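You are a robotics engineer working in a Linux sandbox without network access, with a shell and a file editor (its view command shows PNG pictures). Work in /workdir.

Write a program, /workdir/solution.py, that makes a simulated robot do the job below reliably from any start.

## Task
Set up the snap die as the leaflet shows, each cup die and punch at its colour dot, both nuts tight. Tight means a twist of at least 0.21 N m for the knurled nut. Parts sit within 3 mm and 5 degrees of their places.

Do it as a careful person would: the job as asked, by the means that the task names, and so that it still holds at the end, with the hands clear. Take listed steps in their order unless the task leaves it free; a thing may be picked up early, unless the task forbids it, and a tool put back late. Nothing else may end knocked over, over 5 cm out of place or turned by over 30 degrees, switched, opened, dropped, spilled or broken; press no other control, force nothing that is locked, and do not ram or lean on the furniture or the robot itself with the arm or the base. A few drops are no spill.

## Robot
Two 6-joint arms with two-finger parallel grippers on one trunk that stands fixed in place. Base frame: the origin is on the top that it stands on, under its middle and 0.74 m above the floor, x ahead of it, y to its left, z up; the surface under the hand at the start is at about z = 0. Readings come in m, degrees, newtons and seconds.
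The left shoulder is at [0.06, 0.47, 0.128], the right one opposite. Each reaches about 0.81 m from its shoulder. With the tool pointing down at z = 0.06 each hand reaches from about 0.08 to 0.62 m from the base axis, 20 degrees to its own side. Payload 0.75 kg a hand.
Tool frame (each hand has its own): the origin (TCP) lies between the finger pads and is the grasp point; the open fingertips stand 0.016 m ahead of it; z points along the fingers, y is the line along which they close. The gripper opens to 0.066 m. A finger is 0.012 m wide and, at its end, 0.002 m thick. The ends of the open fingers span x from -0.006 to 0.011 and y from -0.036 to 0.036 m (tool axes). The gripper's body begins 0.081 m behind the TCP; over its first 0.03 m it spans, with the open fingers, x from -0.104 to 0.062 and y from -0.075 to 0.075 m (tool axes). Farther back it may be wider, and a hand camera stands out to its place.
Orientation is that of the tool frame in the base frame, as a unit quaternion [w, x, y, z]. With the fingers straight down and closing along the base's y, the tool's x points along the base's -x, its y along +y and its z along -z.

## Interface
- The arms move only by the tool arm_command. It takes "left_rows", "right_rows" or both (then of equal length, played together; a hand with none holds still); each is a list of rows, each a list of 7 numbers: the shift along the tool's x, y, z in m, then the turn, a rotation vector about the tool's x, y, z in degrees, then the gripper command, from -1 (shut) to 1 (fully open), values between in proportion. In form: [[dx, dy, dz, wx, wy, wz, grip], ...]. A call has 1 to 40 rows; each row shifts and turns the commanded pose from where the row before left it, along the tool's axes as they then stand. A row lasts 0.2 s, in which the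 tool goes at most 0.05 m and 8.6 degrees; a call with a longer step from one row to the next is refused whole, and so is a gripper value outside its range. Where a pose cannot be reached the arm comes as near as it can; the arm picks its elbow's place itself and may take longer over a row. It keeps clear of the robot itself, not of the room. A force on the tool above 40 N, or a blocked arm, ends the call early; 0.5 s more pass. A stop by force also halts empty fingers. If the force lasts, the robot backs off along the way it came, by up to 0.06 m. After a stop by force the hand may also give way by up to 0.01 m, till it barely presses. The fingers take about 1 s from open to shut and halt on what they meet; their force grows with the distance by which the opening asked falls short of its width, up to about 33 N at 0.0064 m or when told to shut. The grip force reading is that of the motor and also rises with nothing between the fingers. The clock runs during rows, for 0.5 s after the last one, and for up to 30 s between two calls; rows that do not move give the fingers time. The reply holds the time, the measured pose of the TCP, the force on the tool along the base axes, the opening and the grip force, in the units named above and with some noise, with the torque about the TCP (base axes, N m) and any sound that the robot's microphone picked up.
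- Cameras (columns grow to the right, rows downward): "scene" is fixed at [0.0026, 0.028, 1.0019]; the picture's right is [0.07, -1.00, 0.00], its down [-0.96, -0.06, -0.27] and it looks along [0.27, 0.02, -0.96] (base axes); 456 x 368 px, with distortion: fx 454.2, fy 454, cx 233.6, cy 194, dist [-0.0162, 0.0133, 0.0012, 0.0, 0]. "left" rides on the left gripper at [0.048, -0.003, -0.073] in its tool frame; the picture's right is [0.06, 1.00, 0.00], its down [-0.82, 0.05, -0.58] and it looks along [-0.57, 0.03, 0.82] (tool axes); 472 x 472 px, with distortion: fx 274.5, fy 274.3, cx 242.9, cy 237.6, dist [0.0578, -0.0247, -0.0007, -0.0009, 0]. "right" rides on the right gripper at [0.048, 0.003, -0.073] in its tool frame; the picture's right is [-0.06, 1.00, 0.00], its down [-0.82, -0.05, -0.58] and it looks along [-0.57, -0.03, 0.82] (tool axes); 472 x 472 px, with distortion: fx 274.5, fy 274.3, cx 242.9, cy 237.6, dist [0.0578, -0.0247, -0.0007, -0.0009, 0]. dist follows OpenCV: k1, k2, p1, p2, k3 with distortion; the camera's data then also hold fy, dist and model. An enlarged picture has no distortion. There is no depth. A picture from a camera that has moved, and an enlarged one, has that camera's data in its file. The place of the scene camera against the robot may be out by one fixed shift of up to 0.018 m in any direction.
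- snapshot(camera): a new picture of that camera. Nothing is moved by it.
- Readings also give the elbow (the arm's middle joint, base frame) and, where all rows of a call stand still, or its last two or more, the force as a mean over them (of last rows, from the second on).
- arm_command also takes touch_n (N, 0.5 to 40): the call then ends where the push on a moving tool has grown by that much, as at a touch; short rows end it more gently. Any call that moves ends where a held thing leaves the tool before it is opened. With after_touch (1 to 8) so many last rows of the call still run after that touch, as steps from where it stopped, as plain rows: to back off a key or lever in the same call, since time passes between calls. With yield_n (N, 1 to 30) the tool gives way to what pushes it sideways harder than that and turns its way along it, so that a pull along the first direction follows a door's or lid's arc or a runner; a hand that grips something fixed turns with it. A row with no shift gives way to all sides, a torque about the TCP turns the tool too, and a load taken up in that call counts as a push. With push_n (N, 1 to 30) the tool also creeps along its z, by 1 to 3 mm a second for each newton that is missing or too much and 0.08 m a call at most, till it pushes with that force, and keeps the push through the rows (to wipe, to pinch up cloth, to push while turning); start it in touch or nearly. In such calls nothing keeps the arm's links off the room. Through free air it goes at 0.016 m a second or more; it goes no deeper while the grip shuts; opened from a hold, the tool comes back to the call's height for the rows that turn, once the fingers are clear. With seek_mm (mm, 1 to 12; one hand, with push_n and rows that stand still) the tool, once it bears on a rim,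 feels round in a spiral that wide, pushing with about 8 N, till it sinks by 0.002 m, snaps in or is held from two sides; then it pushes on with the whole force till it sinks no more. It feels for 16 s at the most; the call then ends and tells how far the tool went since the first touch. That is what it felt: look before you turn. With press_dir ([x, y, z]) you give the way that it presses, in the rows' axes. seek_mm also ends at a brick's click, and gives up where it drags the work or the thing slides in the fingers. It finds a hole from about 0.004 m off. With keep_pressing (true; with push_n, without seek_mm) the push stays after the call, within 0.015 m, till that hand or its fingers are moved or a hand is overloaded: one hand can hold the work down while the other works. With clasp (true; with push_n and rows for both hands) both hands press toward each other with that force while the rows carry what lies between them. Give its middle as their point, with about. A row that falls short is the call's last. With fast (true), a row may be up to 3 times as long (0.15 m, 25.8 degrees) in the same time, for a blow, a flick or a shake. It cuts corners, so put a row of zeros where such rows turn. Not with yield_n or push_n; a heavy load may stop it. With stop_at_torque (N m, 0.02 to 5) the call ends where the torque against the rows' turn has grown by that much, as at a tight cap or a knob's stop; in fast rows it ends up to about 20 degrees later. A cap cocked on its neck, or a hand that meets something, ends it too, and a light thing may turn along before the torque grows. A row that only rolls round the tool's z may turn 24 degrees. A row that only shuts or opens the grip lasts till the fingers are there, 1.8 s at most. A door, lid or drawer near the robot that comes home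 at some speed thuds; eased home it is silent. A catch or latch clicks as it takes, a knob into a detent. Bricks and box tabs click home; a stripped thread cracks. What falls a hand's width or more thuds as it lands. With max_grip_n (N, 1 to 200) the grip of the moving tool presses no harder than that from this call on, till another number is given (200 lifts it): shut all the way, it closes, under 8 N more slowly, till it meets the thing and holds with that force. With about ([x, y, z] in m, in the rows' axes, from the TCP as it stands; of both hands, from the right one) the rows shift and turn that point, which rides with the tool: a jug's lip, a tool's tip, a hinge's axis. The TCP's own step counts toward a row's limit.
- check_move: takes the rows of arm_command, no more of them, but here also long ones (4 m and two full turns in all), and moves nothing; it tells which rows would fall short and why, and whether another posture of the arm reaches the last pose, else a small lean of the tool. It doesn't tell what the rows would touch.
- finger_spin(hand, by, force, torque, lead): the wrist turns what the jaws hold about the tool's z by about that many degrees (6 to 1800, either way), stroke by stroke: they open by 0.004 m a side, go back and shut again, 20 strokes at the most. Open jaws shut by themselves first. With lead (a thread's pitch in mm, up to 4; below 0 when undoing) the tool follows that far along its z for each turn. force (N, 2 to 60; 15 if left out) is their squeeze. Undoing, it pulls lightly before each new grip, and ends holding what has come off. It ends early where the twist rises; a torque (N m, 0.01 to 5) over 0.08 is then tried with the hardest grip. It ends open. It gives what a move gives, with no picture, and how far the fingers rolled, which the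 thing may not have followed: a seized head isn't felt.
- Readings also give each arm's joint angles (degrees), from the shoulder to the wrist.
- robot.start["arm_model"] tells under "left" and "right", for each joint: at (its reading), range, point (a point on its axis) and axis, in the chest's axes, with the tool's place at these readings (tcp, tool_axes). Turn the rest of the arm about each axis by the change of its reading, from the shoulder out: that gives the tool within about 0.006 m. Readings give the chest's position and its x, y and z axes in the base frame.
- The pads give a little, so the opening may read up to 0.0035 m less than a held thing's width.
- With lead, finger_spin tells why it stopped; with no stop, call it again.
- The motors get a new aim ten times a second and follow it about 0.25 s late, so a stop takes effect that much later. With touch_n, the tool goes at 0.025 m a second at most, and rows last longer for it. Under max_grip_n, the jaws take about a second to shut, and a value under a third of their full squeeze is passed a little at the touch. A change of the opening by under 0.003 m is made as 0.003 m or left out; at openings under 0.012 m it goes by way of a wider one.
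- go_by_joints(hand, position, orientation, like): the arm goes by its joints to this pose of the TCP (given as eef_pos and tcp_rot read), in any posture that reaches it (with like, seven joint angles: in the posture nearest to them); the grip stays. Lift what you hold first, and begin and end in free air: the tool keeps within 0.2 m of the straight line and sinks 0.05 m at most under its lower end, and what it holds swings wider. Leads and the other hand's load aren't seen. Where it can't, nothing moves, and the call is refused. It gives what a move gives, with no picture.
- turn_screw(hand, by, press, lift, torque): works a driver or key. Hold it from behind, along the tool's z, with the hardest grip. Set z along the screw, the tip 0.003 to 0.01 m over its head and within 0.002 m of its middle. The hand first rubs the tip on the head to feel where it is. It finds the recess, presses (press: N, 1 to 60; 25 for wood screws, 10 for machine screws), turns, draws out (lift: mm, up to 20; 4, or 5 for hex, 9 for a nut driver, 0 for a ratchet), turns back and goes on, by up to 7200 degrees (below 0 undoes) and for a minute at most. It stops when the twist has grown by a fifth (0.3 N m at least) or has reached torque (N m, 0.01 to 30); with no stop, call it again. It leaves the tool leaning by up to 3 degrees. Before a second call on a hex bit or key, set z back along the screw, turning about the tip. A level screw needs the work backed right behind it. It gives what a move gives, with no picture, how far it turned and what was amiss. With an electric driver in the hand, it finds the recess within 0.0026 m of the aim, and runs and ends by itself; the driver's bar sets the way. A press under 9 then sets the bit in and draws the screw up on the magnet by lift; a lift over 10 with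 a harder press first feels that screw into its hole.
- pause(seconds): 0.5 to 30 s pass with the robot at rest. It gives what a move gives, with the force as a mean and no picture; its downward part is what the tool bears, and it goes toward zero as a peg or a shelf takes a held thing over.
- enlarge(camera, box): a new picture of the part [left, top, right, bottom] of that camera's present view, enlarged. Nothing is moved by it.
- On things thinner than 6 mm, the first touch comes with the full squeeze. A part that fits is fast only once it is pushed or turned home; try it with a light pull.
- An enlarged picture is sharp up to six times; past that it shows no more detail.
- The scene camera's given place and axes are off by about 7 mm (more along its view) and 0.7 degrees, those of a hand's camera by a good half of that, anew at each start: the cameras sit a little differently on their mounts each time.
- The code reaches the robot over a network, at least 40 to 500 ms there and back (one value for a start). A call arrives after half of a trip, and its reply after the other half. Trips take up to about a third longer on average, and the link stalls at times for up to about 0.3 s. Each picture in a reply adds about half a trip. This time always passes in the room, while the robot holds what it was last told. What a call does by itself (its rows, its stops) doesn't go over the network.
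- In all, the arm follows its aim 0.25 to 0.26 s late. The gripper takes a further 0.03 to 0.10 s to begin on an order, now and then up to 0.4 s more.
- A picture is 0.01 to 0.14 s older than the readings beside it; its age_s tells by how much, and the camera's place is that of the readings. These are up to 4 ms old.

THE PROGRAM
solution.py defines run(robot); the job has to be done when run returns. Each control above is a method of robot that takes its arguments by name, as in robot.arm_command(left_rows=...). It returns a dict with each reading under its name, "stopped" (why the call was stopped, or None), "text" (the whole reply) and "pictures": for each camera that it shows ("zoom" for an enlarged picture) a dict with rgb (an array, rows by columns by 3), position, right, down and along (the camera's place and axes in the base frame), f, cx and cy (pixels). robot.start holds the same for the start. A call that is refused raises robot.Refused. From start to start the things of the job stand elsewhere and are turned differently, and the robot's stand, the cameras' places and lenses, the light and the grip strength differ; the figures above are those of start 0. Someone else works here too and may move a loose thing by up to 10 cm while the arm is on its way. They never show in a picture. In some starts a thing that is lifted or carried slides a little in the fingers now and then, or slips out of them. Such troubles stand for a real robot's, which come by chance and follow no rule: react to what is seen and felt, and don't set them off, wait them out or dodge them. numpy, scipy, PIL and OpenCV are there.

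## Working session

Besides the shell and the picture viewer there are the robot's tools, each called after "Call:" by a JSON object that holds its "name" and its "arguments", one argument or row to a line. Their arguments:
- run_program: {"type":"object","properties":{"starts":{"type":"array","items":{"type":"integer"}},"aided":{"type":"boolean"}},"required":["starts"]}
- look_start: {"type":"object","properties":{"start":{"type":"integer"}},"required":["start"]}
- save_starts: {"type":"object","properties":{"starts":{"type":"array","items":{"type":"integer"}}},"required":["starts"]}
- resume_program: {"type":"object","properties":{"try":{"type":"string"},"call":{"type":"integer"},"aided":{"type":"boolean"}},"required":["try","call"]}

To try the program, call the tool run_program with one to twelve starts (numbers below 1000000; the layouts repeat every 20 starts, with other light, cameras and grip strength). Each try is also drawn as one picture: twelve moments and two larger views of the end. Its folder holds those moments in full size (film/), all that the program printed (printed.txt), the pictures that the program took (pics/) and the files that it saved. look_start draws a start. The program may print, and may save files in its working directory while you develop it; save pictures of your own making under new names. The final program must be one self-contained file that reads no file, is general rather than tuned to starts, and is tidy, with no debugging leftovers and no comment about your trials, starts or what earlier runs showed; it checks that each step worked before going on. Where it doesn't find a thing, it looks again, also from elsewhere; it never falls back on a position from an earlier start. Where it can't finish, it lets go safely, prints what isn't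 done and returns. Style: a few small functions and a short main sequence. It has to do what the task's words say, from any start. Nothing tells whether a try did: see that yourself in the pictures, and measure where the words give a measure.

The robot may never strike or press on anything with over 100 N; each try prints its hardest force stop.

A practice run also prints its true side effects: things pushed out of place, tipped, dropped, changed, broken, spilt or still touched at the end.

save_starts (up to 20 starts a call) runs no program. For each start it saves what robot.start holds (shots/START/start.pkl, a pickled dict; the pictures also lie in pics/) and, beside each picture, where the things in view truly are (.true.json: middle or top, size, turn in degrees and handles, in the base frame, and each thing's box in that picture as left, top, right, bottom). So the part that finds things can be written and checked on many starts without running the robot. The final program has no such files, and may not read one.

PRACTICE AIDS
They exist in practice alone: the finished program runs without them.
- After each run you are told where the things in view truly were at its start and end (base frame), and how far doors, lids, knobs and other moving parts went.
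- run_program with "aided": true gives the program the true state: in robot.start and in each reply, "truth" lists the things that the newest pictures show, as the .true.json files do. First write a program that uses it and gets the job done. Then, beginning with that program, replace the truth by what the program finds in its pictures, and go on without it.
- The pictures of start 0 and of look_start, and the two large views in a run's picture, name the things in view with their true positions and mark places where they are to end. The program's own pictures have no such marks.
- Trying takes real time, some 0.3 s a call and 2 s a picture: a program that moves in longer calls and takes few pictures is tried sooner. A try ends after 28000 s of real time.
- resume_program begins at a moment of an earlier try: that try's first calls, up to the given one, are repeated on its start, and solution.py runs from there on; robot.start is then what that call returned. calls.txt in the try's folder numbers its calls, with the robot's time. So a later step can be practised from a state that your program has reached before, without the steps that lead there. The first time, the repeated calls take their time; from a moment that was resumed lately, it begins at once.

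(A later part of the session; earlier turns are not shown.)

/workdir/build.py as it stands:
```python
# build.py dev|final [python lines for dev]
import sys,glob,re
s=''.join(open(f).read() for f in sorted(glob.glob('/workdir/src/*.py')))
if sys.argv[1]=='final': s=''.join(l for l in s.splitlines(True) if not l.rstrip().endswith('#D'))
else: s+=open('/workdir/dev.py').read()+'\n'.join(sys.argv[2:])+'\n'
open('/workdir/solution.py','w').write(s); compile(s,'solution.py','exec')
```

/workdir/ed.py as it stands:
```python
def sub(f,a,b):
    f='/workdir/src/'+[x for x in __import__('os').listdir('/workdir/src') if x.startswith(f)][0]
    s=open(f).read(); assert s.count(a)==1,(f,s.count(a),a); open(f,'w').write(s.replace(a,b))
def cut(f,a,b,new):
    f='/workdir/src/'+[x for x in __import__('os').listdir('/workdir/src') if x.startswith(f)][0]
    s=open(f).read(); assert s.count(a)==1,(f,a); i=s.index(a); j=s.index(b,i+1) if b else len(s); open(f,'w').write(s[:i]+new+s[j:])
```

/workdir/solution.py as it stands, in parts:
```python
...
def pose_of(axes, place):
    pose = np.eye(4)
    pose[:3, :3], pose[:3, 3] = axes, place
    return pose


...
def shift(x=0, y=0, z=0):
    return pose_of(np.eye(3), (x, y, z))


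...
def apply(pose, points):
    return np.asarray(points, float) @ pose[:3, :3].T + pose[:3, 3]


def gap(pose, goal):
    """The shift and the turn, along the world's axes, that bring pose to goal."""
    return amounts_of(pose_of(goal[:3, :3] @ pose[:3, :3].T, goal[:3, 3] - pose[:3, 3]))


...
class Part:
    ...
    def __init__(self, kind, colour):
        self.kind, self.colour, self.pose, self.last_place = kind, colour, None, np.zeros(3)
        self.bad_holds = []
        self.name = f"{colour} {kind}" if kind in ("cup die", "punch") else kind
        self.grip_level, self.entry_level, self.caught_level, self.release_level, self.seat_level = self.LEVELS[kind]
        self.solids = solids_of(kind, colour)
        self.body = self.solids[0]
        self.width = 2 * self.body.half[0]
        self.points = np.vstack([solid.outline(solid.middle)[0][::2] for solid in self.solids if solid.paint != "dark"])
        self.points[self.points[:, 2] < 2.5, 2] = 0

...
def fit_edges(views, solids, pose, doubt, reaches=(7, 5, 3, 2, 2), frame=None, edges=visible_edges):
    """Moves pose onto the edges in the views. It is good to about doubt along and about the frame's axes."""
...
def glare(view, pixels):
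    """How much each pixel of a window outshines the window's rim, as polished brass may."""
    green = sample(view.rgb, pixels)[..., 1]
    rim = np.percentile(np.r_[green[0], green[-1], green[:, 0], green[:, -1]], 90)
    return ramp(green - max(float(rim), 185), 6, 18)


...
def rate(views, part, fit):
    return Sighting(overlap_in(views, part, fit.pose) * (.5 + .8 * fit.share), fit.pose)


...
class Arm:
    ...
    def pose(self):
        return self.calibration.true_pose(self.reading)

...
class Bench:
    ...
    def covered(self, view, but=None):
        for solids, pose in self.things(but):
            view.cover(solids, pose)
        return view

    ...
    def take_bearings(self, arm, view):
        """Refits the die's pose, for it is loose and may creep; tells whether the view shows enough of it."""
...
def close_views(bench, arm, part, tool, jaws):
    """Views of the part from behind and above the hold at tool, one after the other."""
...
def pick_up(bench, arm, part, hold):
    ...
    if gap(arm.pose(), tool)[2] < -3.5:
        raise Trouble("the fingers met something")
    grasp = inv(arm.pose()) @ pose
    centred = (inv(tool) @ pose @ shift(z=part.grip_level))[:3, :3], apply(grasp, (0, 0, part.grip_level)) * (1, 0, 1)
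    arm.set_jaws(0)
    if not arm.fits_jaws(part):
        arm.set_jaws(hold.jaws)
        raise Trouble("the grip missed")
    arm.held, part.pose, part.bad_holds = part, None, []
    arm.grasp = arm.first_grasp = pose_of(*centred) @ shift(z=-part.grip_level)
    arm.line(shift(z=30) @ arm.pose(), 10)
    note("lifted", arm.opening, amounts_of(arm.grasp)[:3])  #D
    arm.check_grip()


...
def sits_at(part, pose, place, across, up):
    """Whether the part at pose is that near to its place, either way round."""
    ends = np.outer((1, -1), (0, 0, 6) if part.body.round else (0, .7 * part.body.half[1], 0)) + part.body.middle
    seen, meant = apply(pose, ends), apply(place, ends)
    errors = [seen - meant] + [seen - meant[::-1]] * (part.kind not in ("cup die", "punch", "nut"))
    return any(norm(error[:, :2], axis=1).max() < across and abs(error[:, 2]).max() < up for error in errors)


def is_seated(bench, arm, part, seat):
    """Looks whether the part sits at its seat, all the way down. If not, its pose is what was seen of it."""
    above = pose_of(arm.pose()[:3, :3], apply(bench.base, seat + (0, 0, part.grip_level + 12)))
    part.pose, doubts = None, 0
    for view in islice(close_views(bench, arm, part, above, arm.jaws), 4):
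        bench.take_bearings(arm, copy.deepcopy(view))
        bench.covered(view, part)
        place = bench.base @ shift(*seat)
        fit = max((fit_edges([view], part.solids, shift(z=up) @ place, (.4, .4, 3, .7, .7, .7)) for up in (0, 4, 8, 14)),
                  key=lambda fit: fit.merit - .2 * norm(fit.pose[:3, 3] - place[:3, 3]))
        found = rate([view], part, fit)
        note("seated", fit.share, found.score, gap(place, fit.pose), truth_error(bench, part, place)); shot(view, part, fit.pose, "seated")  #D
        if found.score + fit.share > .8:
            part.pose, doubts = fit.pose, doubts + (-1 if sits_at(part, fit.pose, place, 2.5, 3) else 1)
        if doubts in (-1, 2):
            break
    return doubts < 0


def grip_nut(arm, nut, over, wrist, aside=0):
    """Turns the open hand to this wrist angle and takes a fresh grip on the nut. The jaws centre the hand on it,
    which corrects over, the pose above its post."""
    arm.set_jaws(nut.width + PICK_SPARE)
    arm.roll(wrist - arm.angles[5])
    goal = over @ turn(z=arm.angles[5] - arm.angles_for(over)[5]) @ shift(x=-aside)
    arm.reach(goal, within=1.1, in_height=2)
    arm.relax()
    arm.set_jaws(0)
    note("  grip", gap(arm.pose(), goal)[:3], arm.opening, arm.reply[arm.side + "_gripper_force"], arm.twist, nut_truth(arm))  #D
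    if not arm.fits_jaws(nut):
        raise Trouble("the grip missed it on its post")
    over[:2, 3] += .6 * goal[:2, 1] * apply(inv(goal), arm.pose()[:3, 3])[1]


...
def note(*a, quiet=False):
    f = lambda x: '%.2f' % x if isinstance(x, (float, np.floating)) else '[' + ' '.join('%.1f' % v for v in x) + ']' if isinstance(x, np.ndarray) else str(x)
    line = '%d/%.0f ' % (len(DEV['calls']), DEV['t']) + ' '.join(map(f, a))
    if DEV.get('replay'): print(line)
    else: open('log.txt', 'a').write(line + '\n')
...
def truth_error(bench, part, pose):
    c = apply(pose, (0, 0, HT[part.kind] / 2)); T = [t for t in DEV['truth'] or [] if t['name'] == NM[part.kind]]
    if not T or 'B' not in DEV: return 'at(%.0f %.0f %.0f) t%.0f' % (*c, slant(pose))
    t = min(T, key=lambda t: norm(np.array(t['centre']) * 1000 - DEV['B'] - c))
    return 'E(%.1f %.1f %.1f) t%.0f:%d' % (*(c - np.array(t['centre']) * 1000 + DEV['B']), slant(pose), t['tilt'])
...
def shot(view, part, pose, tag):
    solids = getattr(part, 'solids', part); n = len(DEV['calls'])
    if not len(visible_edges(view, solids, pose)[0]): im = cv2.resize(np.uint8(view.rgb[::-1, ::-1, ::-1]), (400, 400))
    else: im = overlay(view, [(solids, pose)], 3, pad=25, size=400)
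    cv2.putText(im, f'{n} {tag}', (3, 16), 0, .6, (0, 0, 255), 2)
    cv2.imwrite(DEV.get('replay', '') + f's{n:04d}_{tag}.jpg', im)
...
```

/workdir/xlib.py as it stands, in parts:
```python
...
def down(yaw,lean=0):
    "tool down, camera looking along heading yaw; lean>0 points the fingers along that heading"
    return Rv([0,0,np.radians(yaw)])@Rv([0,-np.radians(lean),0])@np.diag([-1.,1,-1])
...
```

```bash
cd /workdir && python - <<'E'
from ed import *
cut('h','def is_seated(','def grip_nut','''def is_seated(bench, arm, part, seat):
    """Looks whether the part sits at its seat, all the way down. If not, its pose is what was seen of it."""
    above = pose_of(arm.pose()[:3, :3], apply(bench.base, seat + (0, 0, part.grip_level + 12)))
    # A spring's coils make its height hard to see, and polished brass may be lost in the glare.
    leeway, votes = (8 if part.kind == "spring" else 3) + part.doubts, .5 * (part.kind == "nut")
    part.pose = None
    for view in islice(close_views(bench, arm, part, above, arm.jaws), 4):
        bench.take_bearings(arm, copy.deepcopy(view))
        bench.covered(view, part)
        place = bench.base @ shift(*seat)
        fit = max((fit_edges([view], part.solids, shift(z=up) @ place, (.4, .4, 3, .7, .7, .7)) for up in (0, 4, 8, 14)),
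                  key=lambda fit: fit.merit - .2 * norm(fit.pose[:3, 3] - place[:3, 3]))
        found = rate([view], part, fit)
        note("seated", fit.share, found.score, gap(place, fit.pose), truth_error(bench, part, place)); shot(view, part, fit.pose, "seated")  #D
        if found.score + fit.share > .8:
            part.pose, votes = fit.pose, votes + (1 if sits_at(part, fit.pose, place, 2.5, leeway) else -1)
        if not -1.5 < votes < 1:
            break
    part.doubts += votes <= 0
    return votes > 0


''')
sub('a','        self.bad_holds = []\n','        self.bad_holds, self.doubts = [], 0\n')
sub('h','arm.held, part.pose, part.bad_holds = part, None, []','arm.held, part.pose, part.bad_holds, part.doubts = part, None, [], 0')
E
python build.py dev && python -m py_compile solution.py; grep -c . solution.py
```

```text
1370
```

Call:
{"name": "run_program", "arguments": {
  "starts": [80,82,85,88,89,91,95,96,98,100,108,114],
  "aided": true
}}

```text
start 80: the program ran to its end; ended at 1137 s after 533 calls; force stops 0; side effects: none; picture: runs/027_start80/film.png
truly, at the start (base frame, m): cup die middle [0.196, 0.284, 0.022], turned 152.0 degrees; snap punch middle [0.438, -0.299, 0.034], turned -167.0 degrees; cup die middle [0.192, 0.234, 0.022], turned -62.0 degrees; snap punch middle [0.464, -0.149, 0.034], turned 179.0 degrees; cup die middle [0.219, 0.358, 0.022], turned 162.0 degrees; snap punch middle [0.33, -0.186, 0.034], turned 68.0 degrees; die spring middle [0.273, 0.184, 0.032], turned 10.0 degrees; die spring middle [0.359, 0.191, 0.032], turned -164.0 degrees; edge guide middle [0.165, -0.066, 0.013], turned -61.0 degrees; punch plate middle [0.417, 0.151, 0.023], turned 82.0 degrees; knurled nut middle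 [0.285, -0.125, 0.016], turned -90.0 degrees; knurled nut middle [0.251, -0.219, 0.016], turned -54.0 degrees; die bolster middle [0.315, 0.055, 0.057], turned -90.0 degrees; snap die kit board middle [0.345, 0.055, 0.025], turned -90.0 degrees; snap die leaflet middle [0.612, 0.055, 0.133], turned -90.0 degrees
truly, at the end (base frame, m): cup die middle [0.307, 0.089, 0.033], turned 147.0 degrees; snap punch middle [0.307, 0.089, 0.079], turned -91.0 degrees; cup die middle [0.307, 0.054, 0.033], turned -52.0 degrees; snap punch middle [0.307, 0.055, 0.079], turned -163.0 degrees; cup die middle [0.307, 0.021, 0.033], turned 177.0 degrees; snap punch middle [0.306, 0.021, 0.079], turned 66.0 degrees; die spring middle [0.306, -0.03, 0.053], turned 12.0 degrees; die spring middle [0.307, 0.14, 0.053], turned -160.0 degrees; edge guide middle [0.343, 0.055, 0.038], turned -90.0 degrees; punch plate middle [0.307, 0.055, 0.084], turned 90.0 degrees; knurled nut middle [0.307, 0.14, 0.099], turned -120.0 degrees; knurled nut middle [0.307, -0.03, 0.099], turned 25.0 degrees; orange t-shirt middle [0.351, -0.468, 0.038], its own corners (two of the hem, then the upper outer ends) [[0.359, -0.548, 0.006], [0.347, -0.477, 0.005], [0.449, -0.419, 0.005], [0.275, -0.523, 0.005]], the middle of its top edge [0.375, -0.381, 0.012], 20% lying open; pressing basket middle [0.36, -0.472, 0.05], turned 0.0 degrees; die bolster middle [0.315, 0.055, 0.057], turned -90.0 degrees; snap die kit board middle [0.345, 0.055, 0.025], turned -90.0 degrees
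red punch: the arm was stopped on its way
The snap die is set up.

start 82: the program ran to its end; ended at 1090 s after 485 calls; force stops 0; side effects: none; picture: runs/027_start82/film.png
truly, at the start (base frame, m): cup die middle [0.198, 0.194, 0.022], turned -7.0 degrees; snap punch middle [0.303, -0.357, 0.034], turned -45.0 degrees; cup die middle [0.244, 0.155, 0.022], turned -93.0 degrees; snap punch middle [0.415, -0.182, 0.034], turned 154.0 degrees; cup die middle [0.169, 0.245, 0.013], turned 119.0 degrees; snap punch middle [0.362, -0.246, 0.035], turned -23.0 degrees; die spring middle [0.354, 0.374, 0.032], turned -58.0 degrees; die spring middle [0.332, 0.205, 0.032], turned 102.0 degrees; edge guide middle [0.125, 0.05, 0.007], turned 110.0 degrees; punch plate middle [0.474, 0.088, 0.022], turned -97.0 degrees; knurled nut middle [0.226, -0.142, 0.016], turned 43.0 degrees; knurled nut middle [0.188, -0.222, 0.016], turned -98.0 degrees; die bolster middle [0.315, 0.005, 0.057], turned -90.0 degrees; snap die kit board middle [0.345, 0.005, 0.025], turned -90.0 degrees; snap die leaflet middle [0.62, 0.075, 0.133], turned -90.0 degrees
truly, at the end (base frame, m): cup die middle [0.307, 0.039, 0.033], turned -6.0 degrees; snap punch middle [0.308, 0.04, 0.079], turned 85.0 degrees; cup die middle [0.307, 0.005, 0.033], turned -80.0 degrees; snap punch middle [0.308, 0.005, 0.079], turned -155.0 degrees; cup die middle [0.307, -0.029, 0.033], turned -4.0 degrees; snap punch middle [0.307, -0.029, 0.079], turned -67.0 degrees; die spring middle [0.308, 0.09, 0.053], turned -58.0 degrees; die spring middle [0.307, -0.08, 0.053], turned 95.0 degrees; edge guide middle [0.344, 0.005, 0.038], turned 90.0 degrees; punch plate middle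 [0.307, 0.006, 0.084], turned 90.0 degrees; knurled nut middle [0.307, 0.09, 0.099], turned 6.0 degrees; knurled nut middle [0.307, -0.08, 0.099], turned -139.0 degrees; orange t-shirt middle [0.351, -0.518, 0.038], its own corners (two of the hem, then the upper outer ends) [[0.359, -0.598, 0.006], [0.347, -0.527, 0.005], [0.449, -0.469, 0.005], [0.275, -0.573, 0.005]], the middle of its top edge [0.375, -0.431, 0.012], 20% lying open; pressing basket middle [0.36, -0.522, 0.05], turned 0.0 degrees; die bolster middle [0.315, 0.005, 0.057], turned -90.0 degrees; snap die kit board middle [0.345, 0.005, 0.025], turned -90.0 degrees
The snap die is set up.

start 85: the program ran to its end; ended at 1195 s after 486 calls; force stops 0; side effects: none; picture: runs/027_start85/film.png
truly, at the start (base frame, m): cup die middle [0.28, 0.26, 0.022], turned 145.0 degrees; snap punch middle [0.419, -0.396, 0.034], turned 169.0 degrees; cup die middle [0.215, 0.129, 0.022], turned 96.0 degrees; snap punch middle [0.317, -0.242, 0.034], turned -40.0 degrees; cup die middle [0.281, 0.313, 0.022], turned -147.0 degrees; snap punch middle [0.456, -0.293, 0.034], turned -8.0 degrees; die spring middle [0.46, 0.302, 0.032], turned -9.0 degrees; die spring middle [0.357, 0.189, 0.032], turned -104.0 degrees; edge guide middle [0.155, -0.137, 0.007], turned -89.0 degrees; punch plate middle [0.453, -0.117, 0.024], turned -79.0 degrees; knurled nut middle [0.247, -0.225, 0.016], turned -74.0 degrees; knurled nut middle [0.266, -0.325, 0.016], turned -157.0 degrees; die bolster middle [0.315, -0.045, 0.057], turned -90.0 degrees; snap die kit board middle [0.345, -0.045, 0.025], turned -90.0 degrees; snap die leaflet middle [0.612, -0.045, 0.133], turned -90.0 degrees
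truly, at the end (base frame, m): cup die middle [0.307, -0.011, 0.033], turned 155.0 degrees; snap punch middle [0.307, -0.011, 0.079], turned 148.0 degrees; cup die middle [0.306, -0.045, 0.033], turned 75.0 degrees; snap punch middle [0.307, -0.044, 0.079], turned -16.0 degrees; cup die middle [0.307, -0.079, 0.033], turned 95.0 degrees; snap punch middle [0.307, -0.079, 0.079], turned -11.0 degrees; die spring middle [0.306, 0.04, 0.053], turned -4.0 degrees; edge guide middle [0.344, -0.045, 0.038], turned -90.0 degrees; punch plate middle [0.307, -0.045, 0.084], turned -90.0 degrees; knurled nut middle [0.307, 0.04, 0.099], turned 109.0 degrees; knurled nut middle [0.307, -0.13, 0.099], turned 136.0 degrees; orange t-shirt middle [0.351, -0.568, 0.038], its own corners (two of the hem, then the upper outer ends) [[0.359, -0.648, 0.006], [0.347, -0.577, 0.005], [0.449, -0.519, 0.005], [0.275, -0.623, 0.005]], the middle of its top edge [0.375, -0.481, 0.012], 20% lying open; pressing basket middle [0.36, -0.572, 0.05], turned 0.0 degrees; die bolster middle [0.315, -0.045, 0.057], turned -90.0 degrees; snap die kit board middle [0.345, -0.045, 0.025], turned -90.0 degrees
The snap die is set up.

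start 88: the program ran to its end; ended at 1446 s after 540 calls; force stops 0; side effects: none; picture: runs/027_start88/film.png
truly, at the start (base frame, m): cup die middle [0.178, 0.252, 0.013], turned 93.0 degrees; snap punch middle [0.419, -0.327, 0.034], turned -112.0 degrees; cup die middle [0.146, 0.168, 0.013], turned 52.0 degrees; snap punch middle [0.384, -0.116, 0.034], turned -166.0 degrees; cup die middle [0.282, 0.366, 0.022], turned 156.0 degrees; snap punch middle [0.347, -0.291, 0.034], turned 128.0 degrees; die spring middle [0.342, 0.332, 0.032], turned -77.0 degrees; die spring middle [0.34, 0.276, 0.032], turned 155.0 degrees; edge guide middle [0.169, -0.008, 0.007], turned -88.0 degrees; punch plate middle [0.465, -0.051, 0.024], turned 88.0 degrees; knurled nut middle [0.212, -0.17, 0.016], turned -23.0 degrees; knurled nut middle [0.292, -0.28, 0.016], turned -76.0 degrees; die bolster middle [0.315, 0.005, 0.057], turned -90.0 degrees; snap die kit board middle [0.345, 0.005, 0.025], turned -90.0 degrees; snap die leaflet middle [0.623, 0.034, 0.133], turned -90.0 degrees
truly, at the end (base frame, m): cup die middle [0.307, 0.039, 0.033], turned 94.0 degrees; snap punch middle [0.306, 0.039, 0.079], turned -71.0 degrees; cup die middle [0.307, 0.005, 0.033], turned 165.0 degrees; snap punch middle [0.307, 0.006, 0.079], turned -137.0 degrees; cup die middle [0.307, -0.029, 0.033], turned -136.0 degrees; snap punch middle [0.306, -0.029, 0.079], turned -170.0 degrees; die spring middle [0.307, 0.091, 0.053], turned -76.0 degrees; die spring middle [0.307, -0.08, 0.053], turned 157.0 degrees; punch plate middle [0.307, 0.005, 0.084], turned 90.0 degrees; knurled nut middle [0.307, 0.09, 0.099], turned -98.0 degrees; knurled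 nut middle [0.307, -0.08, 0.099], turned -92.0 degrees; orange t-shirt middle [0.351, -0.518, 0.038], its own corners (two of the hem, then the upper outer ends) [[0.359, -0.598, 0.006], [0.348, -0.526, 0.005], [0.449, -0.469, 0.005], [0.275, -0.573, 0.005]], the middle of its top edge [0.375, -0.43, 0.012], 20% lying open; pressing basket middle [0.36, -0.522, 0.05], turned 0.0 degrees; die bolster middle [0.315, 0.005, 0.057], turned -90.0 degrees; snap die kit board middle [0.345, 0.005, 0.025], turned -90.0 degrees
edge guide: there is no way to take it and bring it to its place
edge guide: there is no way to take it and bring it to its place
The snap die is set up.

start 89: the program ran to its end; ended at 1172 s after 551 calls; force stops 0; side effects: none; picture: runs/027_start89/film.png
truly, at the start (base frame, m): cup die middle [0.23, 0.223, 0.022], turned 101.0 degrees; snap punch middle [0.314, -0.347, 0.034], turned -25.0 degrees; cup die middle [0.262, 0.145, 0.022], turned -99.0 degrees; snap punch middle [0.417, -0.208, 0.034], turned -61.0 degrees; cup die middle [0.237, 0.305, 0.022], turned -29.0 degrees; snap punch middle [0.426, -0.318, 0.034], turned -12.0 degrees; die spring middle [0.401, 0.296, 0.032], turned -69.0 degrees; die spring middle [0.391, 0.128, 0.032], turned -124.0 degrees; edge guide middle [0.132, -0.046, 0.007], turned 110.0 degrees; punch plate middle [0.435, -0.045, 0.025], turned -90.0 degrees; knurled nut middle [0.213, -0.214, 0.016], turned -107.0 degrees; knurled nut middle [0.26, -0.306, 0.016], turned -100.0 degrees; die bolster middle [0.315, -0.045, 0.057], turned -90.0 degrees; snap die kit board middle [0.345, -0.045, 0.025], turned -90.0 degrees; snap die leaflet middle [0.618, -0.025, 0.133],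 turned -88.0 degrees
truly, at the end (base frame, m): cup die middle [0.306, -0.011, 0.033], turned 28.0 degrees; snap punch middle [0.307, -0.011, 0.079], turned 48.0 degrees; cup die middle [0.306, -0.045, 0.033], turned 30.0 degrees; snap punch middle [0.307, -0.045, 0.079], turned -43.0 degrees; cup die middle [0.306, -0.079, 0.033], turned -107.0 degrees; snap punch middle [0.307, -0.079, 0.079], turned -14.0 degrees; die spring middle [0.307, 0.04, 0.053], turned -69.0 degrees; die spring middle [0.306, -0.13, 0.053], turned -133.0 degrees; edge guide middle [0.343, -0.045, 0.038], turned 90.0 degrees; punch plate middle [0.307, -0.045, 0.084], turned -90.0 degrees; knurled nut middle [0.307, 0.04, 0.099], turned -39.0 degrees; knurled nut middle [0.307, -0.13, 0.099], turned -171.0 degrees; orange t-shirt middle [0.351, -0.568, 0.038], its own corners (two of the hem, then the upper outer ends) [[0.359, -0.648, 0.006], [0.348, -0.576, 0.005], [0.449, -0.519, 0.005], [0.275, -0.623, 0.005]], the middle of its top edge [0.375, -0.48, 0.012], 20% lying open; pressing basket middle [0.36, -0.572, 0.05], turned 0.0 degrees; die bolster middle [0.315, -0.045, 0.057], turned -90.0 degrees; snap die kit board middle [0.345, -0.045, 0.025], turned -90.0 degrees
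green cup die: it is not where it was
The snap die is set up.

start 91: the program ran to its end; ended at 1102 s after 527 calls; force stops 0; side effects: none; picture: runs/027_start91/film.png
truly, at the start (base frame, m): cup die middle [0.168, 0.185, 0.013], turned 131.0 degrees; snap punch middle [0.383, -0.402, 0.034], turned 23.0 degrees; cup die middle [0.278, 0.098, 0.022], turned -33.0 degrees; snap punch middle [0.328, -0.179, 0.034], turned -25.0 degrees; cup die middle [0.219, 0.254, 0.022], turned 65.0 degrees; snap punch middle [0.364, -0.32, 0.036], turned 139.0 degrees; die spring middle [0.339, 0.305, 0.032], turned 41.0 degrees; die spring middle [0.406, 0.203, 0.032], turned 16.0 degrees; edge guide middle [0.23, -0.243, 0.016], turned -99.0 degrees; punch plate middle [0.456, -0.18, 0.022], turned -84.0 degrees; knurled nut middle [0.175, -0.241, 0.011], turned -47.0 degrees; knurled nut middle [0.293, -0.337, 0.016], turned 59.0 degrees; die bolster middle [0.315, -0.045, 0.057], turned -90.0 degrees; snap die kit board middle [0.345, -0.045, 0.025], turned -90.0 degrees; snap die leaflet middle [0.612, -0.045, 0.133], turned -90.0 degrees
truly, at the end (base frame, m): cup die middle [0.307, -0.011, 0.033], turned 71.0 degrees; snap punch middle [0.307, -0.011, 0.079], turned 11.0 degrees; cup die middle [0.306, -0.045, 0.033], turned 4.0 degrees; snap punch middle [0.307, -0.045, 0.079], turned -24.0 degrees; cup die middle [0.306, -0.079, 0.033], turned 149.0 degrees; snap punch middle [0.306, -0.079, 0.079], turned 140.0 degrees; die spring middle [0.307, 0.04, 0.053], turned 52.0 degrees; die spring middle [0.307, -0.13, 0.053], turned -17.0 degrees; edge guide middle [0.343, -0.045, 0.038], turned -90.0 degrees; punch plate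 middle [0.307, -0.045, 0.084], turned -90.0 degrees; knurled nut middle [0.307, 0.04, 0.099], turned -161.0 degrees; knurled nut middle [0.307, -0.13, 0.099], turned -4.0 degrees; orange t-shirt middle [0.351, -0.568, 0.038], its own corners (two of the hem, then the upper outer ends) [[0.359, -0.648, 0.006], [0.347, -0.577, 0.005], [0.449, -0.519, 0.005], [0.275, -0.623, 0.005]], the middle of its top edge [0.375, -0.481, 0.012], 20% lying open; pressing basket middle [0.36, -0.572, 0.05], turned 0.0 degrees; die bolster middle [0.315, -0.045, 0.057], turned -90.0 degrees; snap die kit board middle [0.345, -0.045, 0.025], turned -90.0 degrees
The snap die is set up.

start 95: the program ran to its end; ended at 1222 s after 493 calls; force stops 0; side effects: none; picture: runs/027_start95/film.png
truly, at the start (base frame, m): cup die middle [0.285, 0.18, 0.024], turned -90.0 degrees; snap punch middle [0.352, -0.334, 0.034], turned -19.0 degrees; cup die middle [0.218, 0.151, 0.022], turned 169.0 degrees; snap punch middle [0.41, -0.137, 0.034], turned -86.0 degrees; cup die middle [0.253, 0.323, 0.022], turned -62.0 degrees; snap punch middle [0.439, -0.285, 0.034], turned -72.0 degrees; die spring middle [0.436, 0.268, 0.032], turned -109.0 degrees; die spring middle [0.349, 0.145, 0.032], turned 65.0 degrees; edge guide middle [0.204, -0.113, 0.016], turned 144.0 degrees; punch plate middle [0.474, 0.042, 0.021], turned -88.0 degrees; knurled nut middle [0.263, -0.19, 0.016], turned -25.0 degrees; knurled nut middle [0.236, -0.24, 0.016], turned -167.0 degrees; die bolster middle [0.315, -0.045, 0.057], turned -90.0 degrees; snap die kit board middle [0.345, -0.045, 0.025], turned -90.0 degrees; snap die leaflet middle [0.612, -0.045, 0.133], turned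 -90.0 degrees
truly, at the end (base frame, m): cup die middle [0.307, -0.011, 0.033], turned -67.0 degrees; snap punch middle [0.307, -0.012, 0.079], turned 23.0 degrees; cup die middle [0.307, -0.045, 0.033], turned 150.0 degrees; snap punch middle [0.307, -0.045, 0.079], turned -78.0 degrees; cup die middle [0.306, -0.079, 0.033], turned 164.0 degrees; snap punch middle [0.307, -0.079, 0.079], turned -66.0 degrees; die spring middle [0.306, 0.04, 0.053], turned -119.0 degrees; die spring middle [0.307, -0.131, 0.053], turned 55.0 degrees; edge guide middle [0.344, -0.045, 0.038], turned -90.0 degrees; punch plate middle [0.307, -0.045, 0.084], turned -90.0 degrees; knurled nut middle [0.307, 0.04, 0.099], turned -80.0 degrees; knurled nut middle [0.307, -0.13, 0.099], turned 159.0 degrees; orange t-shirt middle [0.351, -0.568, 0.038], its own corners (two of the hem, then the upper outer ends) [[0.359, -0.648, 0.006], [0.347, -0.577, 0.005], [0.449, -0.519, 0.005], [0.275, -0.623, 0.005]], the middle of its top edge [0.375, -0.481, 0.012], 20% lying open; pressing basket middle [0.36, -0.572, 0.05], turned 0.0 degrees; die bolster middle [0.315, -0.045, 0.057], turned -90.0 degrees; snap die kit board middle [0.345, -0.045, 0.025], turned -90.0 degrees
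nut: it slipped out of the fingers
The snap die is set up.

start 96: the program ran to its end; ended at 1551 s after 596 calls; force stops 0; side effects: none; picture: runs/027_start96/film.png
truly, at the start (base frame, m): cup die middle [0.255, 0.135, 0.022], turned -99.0 degrees; snap punch middle [0.332, -0.419, 0.034], turned 94.0 degrees; cup die middle [0.189, 0.107, 0.022], turned -71.0 degrees; snap punch middle [0.42, -0.229, 0.034], turned -33.0 degrees; cup die middle [0.228, 0.265, 0.022], turned -84.0 degrees; snap punch middle [0.359, -0.327, 0.034], turned 147.0 degrees; die spring middle [0.348, 0.282, 0.032], turned -139.0 degrees; die spring middle [0.325, 0.131, 0.032], turned 169.0 degrees; edge guide middle [0.179, 0.013, 0.014], turned -74.0 degrees; punch plate middle [0.439, 0.003, 0.024], turned -100.0 degrees; knurled nut middle [0.214, -0.216, 0.016], turned 139.0 degrees; knurled nut middle [0.218, -0.271, 0.016], turned 27.0 degrees; die bolster middle [0.315, -0.045, 0.057], turned -90.0 degrees; snap die kit board middle [0.345, -0.045, 0.025], turned -90.0 degrees; snap die leaflet middle [0.62, -0.03, 0.133], turned -89.0 degrees
truly, at the end (base frame, m): cup die middle [0.307, -0.011, 0.033], turned -151.0 degrees; snap punch middle [0.306, -0.012, 0.079], turned 72.0 degrees; cup die middle [0.307, -0.045, 0.033], turned -126.0 degrees; snap punch middle [0.306, -0.045, 0.079], turned -14.0 degrees; cup die middle [0.307, -0.079, 0.033], turned 157.0 degrees; snap punch middle [0.306, -0.079, 0.079], turned -171.0 degrees; die spring middle [0.307, 0.04, 0.053], turned -120.0 degrees; die spring middle [0.306, -0.13, 0.053], turned 121.0 degrees; edge guide middle [0.344, -0.045, 0.038], turned -90.0 degrees; punch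 plate middle [0.307, -0.045, 0.084], turned -90.0 degrees; knurled nut middle [0.307, 0.04, 0.099], turned 1.0 degrees; knurled nut middle [0.307, -0.13, 0.099], turned -42.0 degrees; orange t-shirt middle [0.351, -0.568, 0.038], its own corners (two of the hem, then the upper outer ends) [[0.359, -0.648, 0.006], [0.347, -0.577, 0.005], [0.449, -0.519, 0.005], [0.275, -0.623, 0.005]], the middle of its top edge [0.375, -0.481, 0.012], 20% lying open; pressing basket middle [0.36, -0.572, 0.05], turned 0.0 degrees; die bolster middle [0.315, -0.045, 0.057], turned -90.0 degrees; snap die kit board middle [0.345, -0.045, 0.025], turned -90.0 degrees
yellow cup die: it does not sit right
yellow cup die: it is not where it was
yellow cup die: it is not where it was
yellow cup die: it is not where it was
yellow cup die: it is not where it was
yellow cup die: it is not where it was
yellow cup die: it is not where it was
yellow cup die: it is not under the hand
The snap die is set up.

start 98: the program ran to its end; ended at 1272 s after 506 calls; force stops 0; side effects: none; picture: runs/027_start98/film.png
truly, at the start (base frame, m): cup die middle [0.175, 0.18, 0.013], turned 43.0 degrees; snap punch middle [0.313, -0.362, 0.034], turned -99.0 degrees; cup die middle [0.197, 0.11, 0.022], turned 66.0 degrees; snap punch middle [0.333, -0.244, 0.034], turned 68.0 degrees; cup die middle [0.296, 0.303, 0.022], turned -138.0 degrees; snap punch middle [0.339, -0.305, 0.034], turned 176.0 degrees; die spring middle [0.487, 0.227, 0.032], turned -167.0 degrees; die spring middle [0.394, 0.118, 0.032], turned 149.0 degrees; edge guide middle [0.183, -0.044, 0.016], turned 151.0 degrees; punch plate middle [0.442, -0.131, 0.024], turned 100.0 degrees; knurled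 nut middle [0.158, -0.241, 0.007], turned 147.0 degrees; knurled nut middle [0.242, -0.321, 0.016], turned 3.0 degrees; die bolster middle [0.315, -0.045, 0.057], turned -90.0 degrees; snap die kit board middle [0.345, -0.045, 0.025], turned -90.0 degrees; snap die leaflet middle [0.621, -0.072, 0.133], turned -90.0 degrees
truly, at the end (base frame, m): cup die middle [0.307, -0.011, 0.033], turned -64.0 degrees; snap punch middle [0.307, -0.011, 0.079], turned -126.0 degrees; cup die middle [0.307, -0.045, 0.033], turned 7.0 degrees; snap punch middle [0.307, -0.045, 0.079], turned 70.0 degrees; cup die middle [0.307, -0.079, 0.033], turned 122.0 degrees; snap punch middle [0.307, -0.079, 0.079], turned 177.0 degrees; die spring middle [0.306, 0.041, 0.053], turned -136.0 degrees; edge guide middle [0.344, -0.044, 0.038], turned 90.0 degrees; punch plate middle [0.307, -0.045, 0.084], turned 90.0 degrees; knurled nut middle [0.307, 0.04, 0.099], turned 17.0 degrees; knurled nut middle [0.307, -0.13, 0.099], turned -65.0 degrees; orange t-shirt middle [0.351, -0.568, 0.038], its own corners (two of the hem, then the upper outer ends) [[0.359, -0.648, 0.006], [0.347, -0.577, 0.005], [0.449, -0.519, 0.005], [0.275, -0.623, 0.005]], the middle of its top edge [0.375, -0.481, 0.012], 20% lying open; pressing basket middle [0.36, -0.572, 0.05], turned 0.0 degrees; die bolster middle [0.315, -0.045, 0.057], turned -90.0 degrees; snap die kit board middle [0.345, -0.045, 0.025], turned -90.0 degrees
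red cup die: it is not where it was
red cup die: it does not sit right
yellow punch: it is not where it was
yellow punch: it is not where it was
The snap die is set up.

start 100: the program ran to its end; ended at 1344 s after 597 calls; force stops 0; side effects: die lower yellow does not stay where it was left; picture: runs/027_start100/film.png
truly, at the start (base frame, m): cup die middle [0.196, 0.284, 0.022], turned 152.0 degrees; snap punch middle [0.438, -0.299, 0.034], turned -167.0 degrees; cup die middle [0.192, 0.234, 0.022], turned -62.0 degrees; snap punch middle [0.464, -0.149, 0.034], turned 179.0 degrees; cup die middle [0.219, 0.358, 0.022], turned 162.0 degrees; snap punch middle [0.33, -0.186, 0.034], turned 68.0 degrees; die spring middle [0.273, 0.184, 0.032], turned 10.0 degrees; die spring middle [0.359, 0.191, 0.032], turned -164.0 degrees; edge guide middle [0.165, -0.066, 0.013], turned -61.0 degrees; punch plate middle [0.417, 0.151, 0.023], turned 82.0 degrees; knurled nut middle [0.285, -0.125, 0.016], turned -90.0 degrees; knurled nut middle [0.251, -0.219, 0.016], turned -54.0 degrees; die bolster middle [0.315, 0.055, 0.057], turned -90.0 degrees; snap die kit board middle [0.345, 0.055, 0.025], turned -90.0 degrees; snap die leaflet middle [0.612, 0.055, 0.133], turned -90.0 degrees
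truly, at the end (base frame, m): cup die middle [0.315, 0.075, 0.041], turned 153.0 degrees; snap punch middle [0.307, 0.087, 0.079], turned 47.0 degrees; cup die middle [0.28, 0.045, 0.037], turned -104.0 degrees; snap punch middle [0.308, 0.053, 0.079], turned -133.0 degrees; cup die middle [0.309, 0.019, 0.027], turned 172.0 degrees; snap punch middle [0.309, 0.019, 0.079], turned -112.0 degrees; die spring middle [0.305, 0.138, 0.053], turned -146.0 degrees; edge guide middle [0.345, 0.054, 0.038], turned -88.0 degrees; punch plate middle [0.308, 0.053, 0.084], turned 92.0 degrees; knurled nut middle [0.305, 0.138, 0.099], turned 164.0 degrees; knurled nut middle [0.311, -0.032, 0.099], turned 38.0 degrees; orange t-shirt middle [0.351, -0.468, 0.038], its own corners (two of the hem, then the upper outer ends) [[0.359, -0.548, 0.006], [0.347, -0.477, 0.005], [0.449, -0.419, 0.005], [0.275, -0.523, 0.005]], the middle of its top edge [0.375, -0.381, 0.012], 20% lying open; pressing basket middle [0.36, -0.472, 0.05], turned 0.0 degrees; die bolster middle [0.316, 0.053, 0.057], turned -88.0 degrees; snap die kit board middle [0.345, 0.055, 0.025], turned -90.0 degrees
red punch: the arm was stopped on its way
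red punch: it is not where it was
red punch: it does not sit right
Not in place: yellow cup die.

start 108: the program ran to its end; ended at 1642 s after 594 calls; force stops 0; side effects: none; picture: runs/027_start108/film.png
truly, at the start (base frame, m): cup die middle [0.178, 0.252, 0.013], turned 93.0 degrees; snap punch middle [0.419, -0.327, 0.034], turned -112.0 degrees; cup die middle [0.146, 0.168, 0.013], turned 52.0 degrees; snap punch middle [0.384, -0.116, 0.034], turned -166.0 degrees; cup die middle [0.282, 0.366, 0.022], turned 156.0 degrees; snap punch middle [0.347, -0.291, 0.034], turned 128.0 degrees; die spring middle [0.342, 0.332, 0.032], turned -77.0 degrees; die spring middle [0.34, 0.276, 0.032], turned 155.0 degrees; edge guide middle [0.169, -0.008, 0.007], turned -88.0 degrees; punch plate middle [0.464, -0.051, 0.024], turned 88.0 degrees; knurled nut middle [0.212, -0.17, 0.016], turned -23.0 degrees; knurled nut middle [0.292, -0.28, 0.016], turned -76.0 degrees; die bolster middle [0.315, 0.005, 0.057], turned -90.0 degrees; snap die kit board middle [0.345, 0.005, 0.025], turned -90.0 degrees; snap die leaflet middle [0.623, 0.034, 0.133], turned -90.0 degrees
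truly, at the end (base frame, m): cup die middle [0.307, 0.039, 0.033], turned 93.0 degrees; snap punch middle [0.307, 0.039, 0.079], turned 175.0 degrees; cup die middle [0.307, 0.005, 0.033], turned 167.0 degrees; snap punch middle [0.306, 0.005, 0.079], turned -146.0 degrees; cup die middle [0.306, -0.029, 0.033], turned -141.0 degrees; snap punch middle [0.306, -0.028, 0.079], turned 167.0 degrees; die spring middle [0.307, 0.089, 0.053], turned -76.0 degrees; die spring middle [0.307, -0.08, 0.053], turned 154.0 degrees; edge guide middle [0.343, 0.005, 0.038], turned 90.0 degrees; punch plate middle [0.306, 0.005, 0.084], turned 90.0 degrees; knurled nut middle [0.307, 0.09, 0.099], turned 25.0 degrees; knurled nut middle [0.307, -0.08, 0.099], turned -155.0 degrees; orange t-shirt middle [0.351, -0.518, 0.038], its own corners (two of the hem, then the upper outer ends) [[0.359, -0.598, 0.006], [0.347, -0.527, 0.005], [0.449, -0.469, 0.005], [0.275, -0.573, 0.005]], the middle of its top edge [0.375, -0.431, 0.012], 20% lying open; pressing basket middle [0.36, -0.522, 0.05], turned 0.0 degrees; die bolster middle [0.315, 0.005, 0.057], turned -90.0 degrees; snap die kit board middle [0.345, 0.005, 0.025], turned -90.0 degrees
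yellow cup die: it slipped out of the fingers
The snap die is set up.

start 114: the program ran to its end; ended at 1125 s after 498 calls; force stops 0; side effects: none; picture: runs/027_start114/film.png
truly, at the start (base frame, m): cup die middle [0.239, 0.22, 0.022], turned -115.0 degrees; snap punch middle [0.343, -0.335, 0.034], turned 20.0 degrees; cup die middle [0.141, 0.104, 0.013], turned 44.0 degrees; snap punch middle [0.436, -0.183, 0.034], turned -71.0 degrees; cup die middle [0.249, 0.301, 0.022], turned 28.0 degrees; snap punch middle [0.44, -0.267, 0.034], turned -150.0 degrees; die spring middle [0.477, 0.25, 0.032], turned -153.0 degrees; die spring middle [0.329, 0.175, 0.032], turned -76.0 degrees; edge guide middle [0.111, -0.095, 0.007], turned -114.0 degrees; punch plate middle [0.435, -0.045, 0.025], turned -90.0 degrees; knurled nut middle [0.284, -0.244, 0.016], turned 139.0 degrees; knurled nut middle [0.285, -0.295, 0.016], turned -90.0 degrees; die bolster middle [0.315, -0.045, 0.057], turned -90.0 degrees; snap die kit board middle [0.345, -0.045, 0.025], turned -90.0 degrees; snap die leaflet middle [0.612, -0.045, 0.133], turned -90.0 degrees
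truly, at the end (base frame, m): cup die middle [0.306, -0.011, 0.033], turned 165.0 degrees; snap punch middle [0.307, -0.011, 0.079], turned -40.0 degrees; cup die middle [0.306, -0.045, 0.033], turned 54.0 degrees; snap punch middle [0.307, -0.045, 0.079], turned -58.0 degrees; cup die middle [0.306, -0.079, 0.033], turned -105.0 degrees; snap punch middle [0.307, -0.079, 0.079], turned -148.0 degrees; die spring middle [0.307, 0.04, 0.053], turned -161.0 degrees; die spring middle [0.306, -0.13, 0.053], turned -145.0 degrees; edge guide middle [0.343, -0.045, 0.038], turned -90.0 degrees; punch plate middle [0.307, -0.045, 0.084], turned -90.0 degrees; knurled nut middle [0.306, 0.04, 0.099], turned 76.0 degrees; knurled nut middle [0.307, -0.13, 0.099], turned -164.0 degrees; orange t-shirt middle [0.351, -0.568, 0.038], its own corners (two of the hem, then the upper outer ends) [[0.359, -0.648, 0.006], [0.347, -0.577, 0.005], [0.449, -0.519, 0.005], [0.275, -0.623, 0.005]], the middle of its top edge [0.375, -0.481, 0.012], 20% lying open; pressing basket middle [0.36, -0.572, 0.05], turned 0.0 degrees; die bolster middle [0.314, -0.045, 0.057], turned -90.0 degrees; snap die kit board middle [0.345, -0.045, 0.025], turned -90.0 degrees
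yellow cup die: it is not where it was
The snap die is set up.
```

```bash
cd /workdir && ls && wc -l src/*.py && ls runs | tail -20
```

```text
T5.pkl
__pycache__
aim.py
build.py
cal.pkl
data
dev.py
dl.py
ds.pkl
dv.py
e2.py
e3.py
e4.py
e5.py
ed.py
efit.py
exp1.txt
exp_rel.py
fr.pkl
g1.py
g2.py
g3.py
g3.txt
g4.py
g5.py
g6.py
hsv.pkl
jolt.py
lg.sh
mem.py
mkds.py
mkih.py
mont.py
o1
o2
pc.py
pics
prof
replay.py
rp.py
runs
sh.py
shots
show.py
solution.py
src
src_017
src_023
st.py
start0
t1.py
t10.py
t11.py
t12.py
t13.py
t14.py
t15.py
t16.py
t17.py
t18.py
t19.py
t2.py
t20.py
t21.py
t22.py
t3.py
t30.py
t31.py
t32.py
t33.py
t34.py
t4.py
t5.py
t6.py
t7.py
t8.py
t9.py
th.py
th2.py
tr.py
truth.pkl
u1.py
u10.py
u11.py
u12.py
u13.py
u14.py
u15.py
u16.py
u17.py
u2.py
u3.py
u4.py
u5.py
u6.py
u7.py
u8.py
u9.py
v
x1.py
x2.py
xlib.py
  249 src/a_shapes.py
  219 src/b_view.py
   79 src/c_model.py
  152 src/d_find.py
  207 src/e_arm.py
  105 src/f_plan.py
  199 src/g_bench.py
  352 src/h_job.py
 1562 total
026_start66
026_start67
026_start70
026_start72
026_start73
026_start74
026_start77
026_start79
027_start100
027_start108
027_start114
027_start80
027_start82
027_start85
027_start88
027_start89
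027_start91
027_start95
027_start96
027_start98
```

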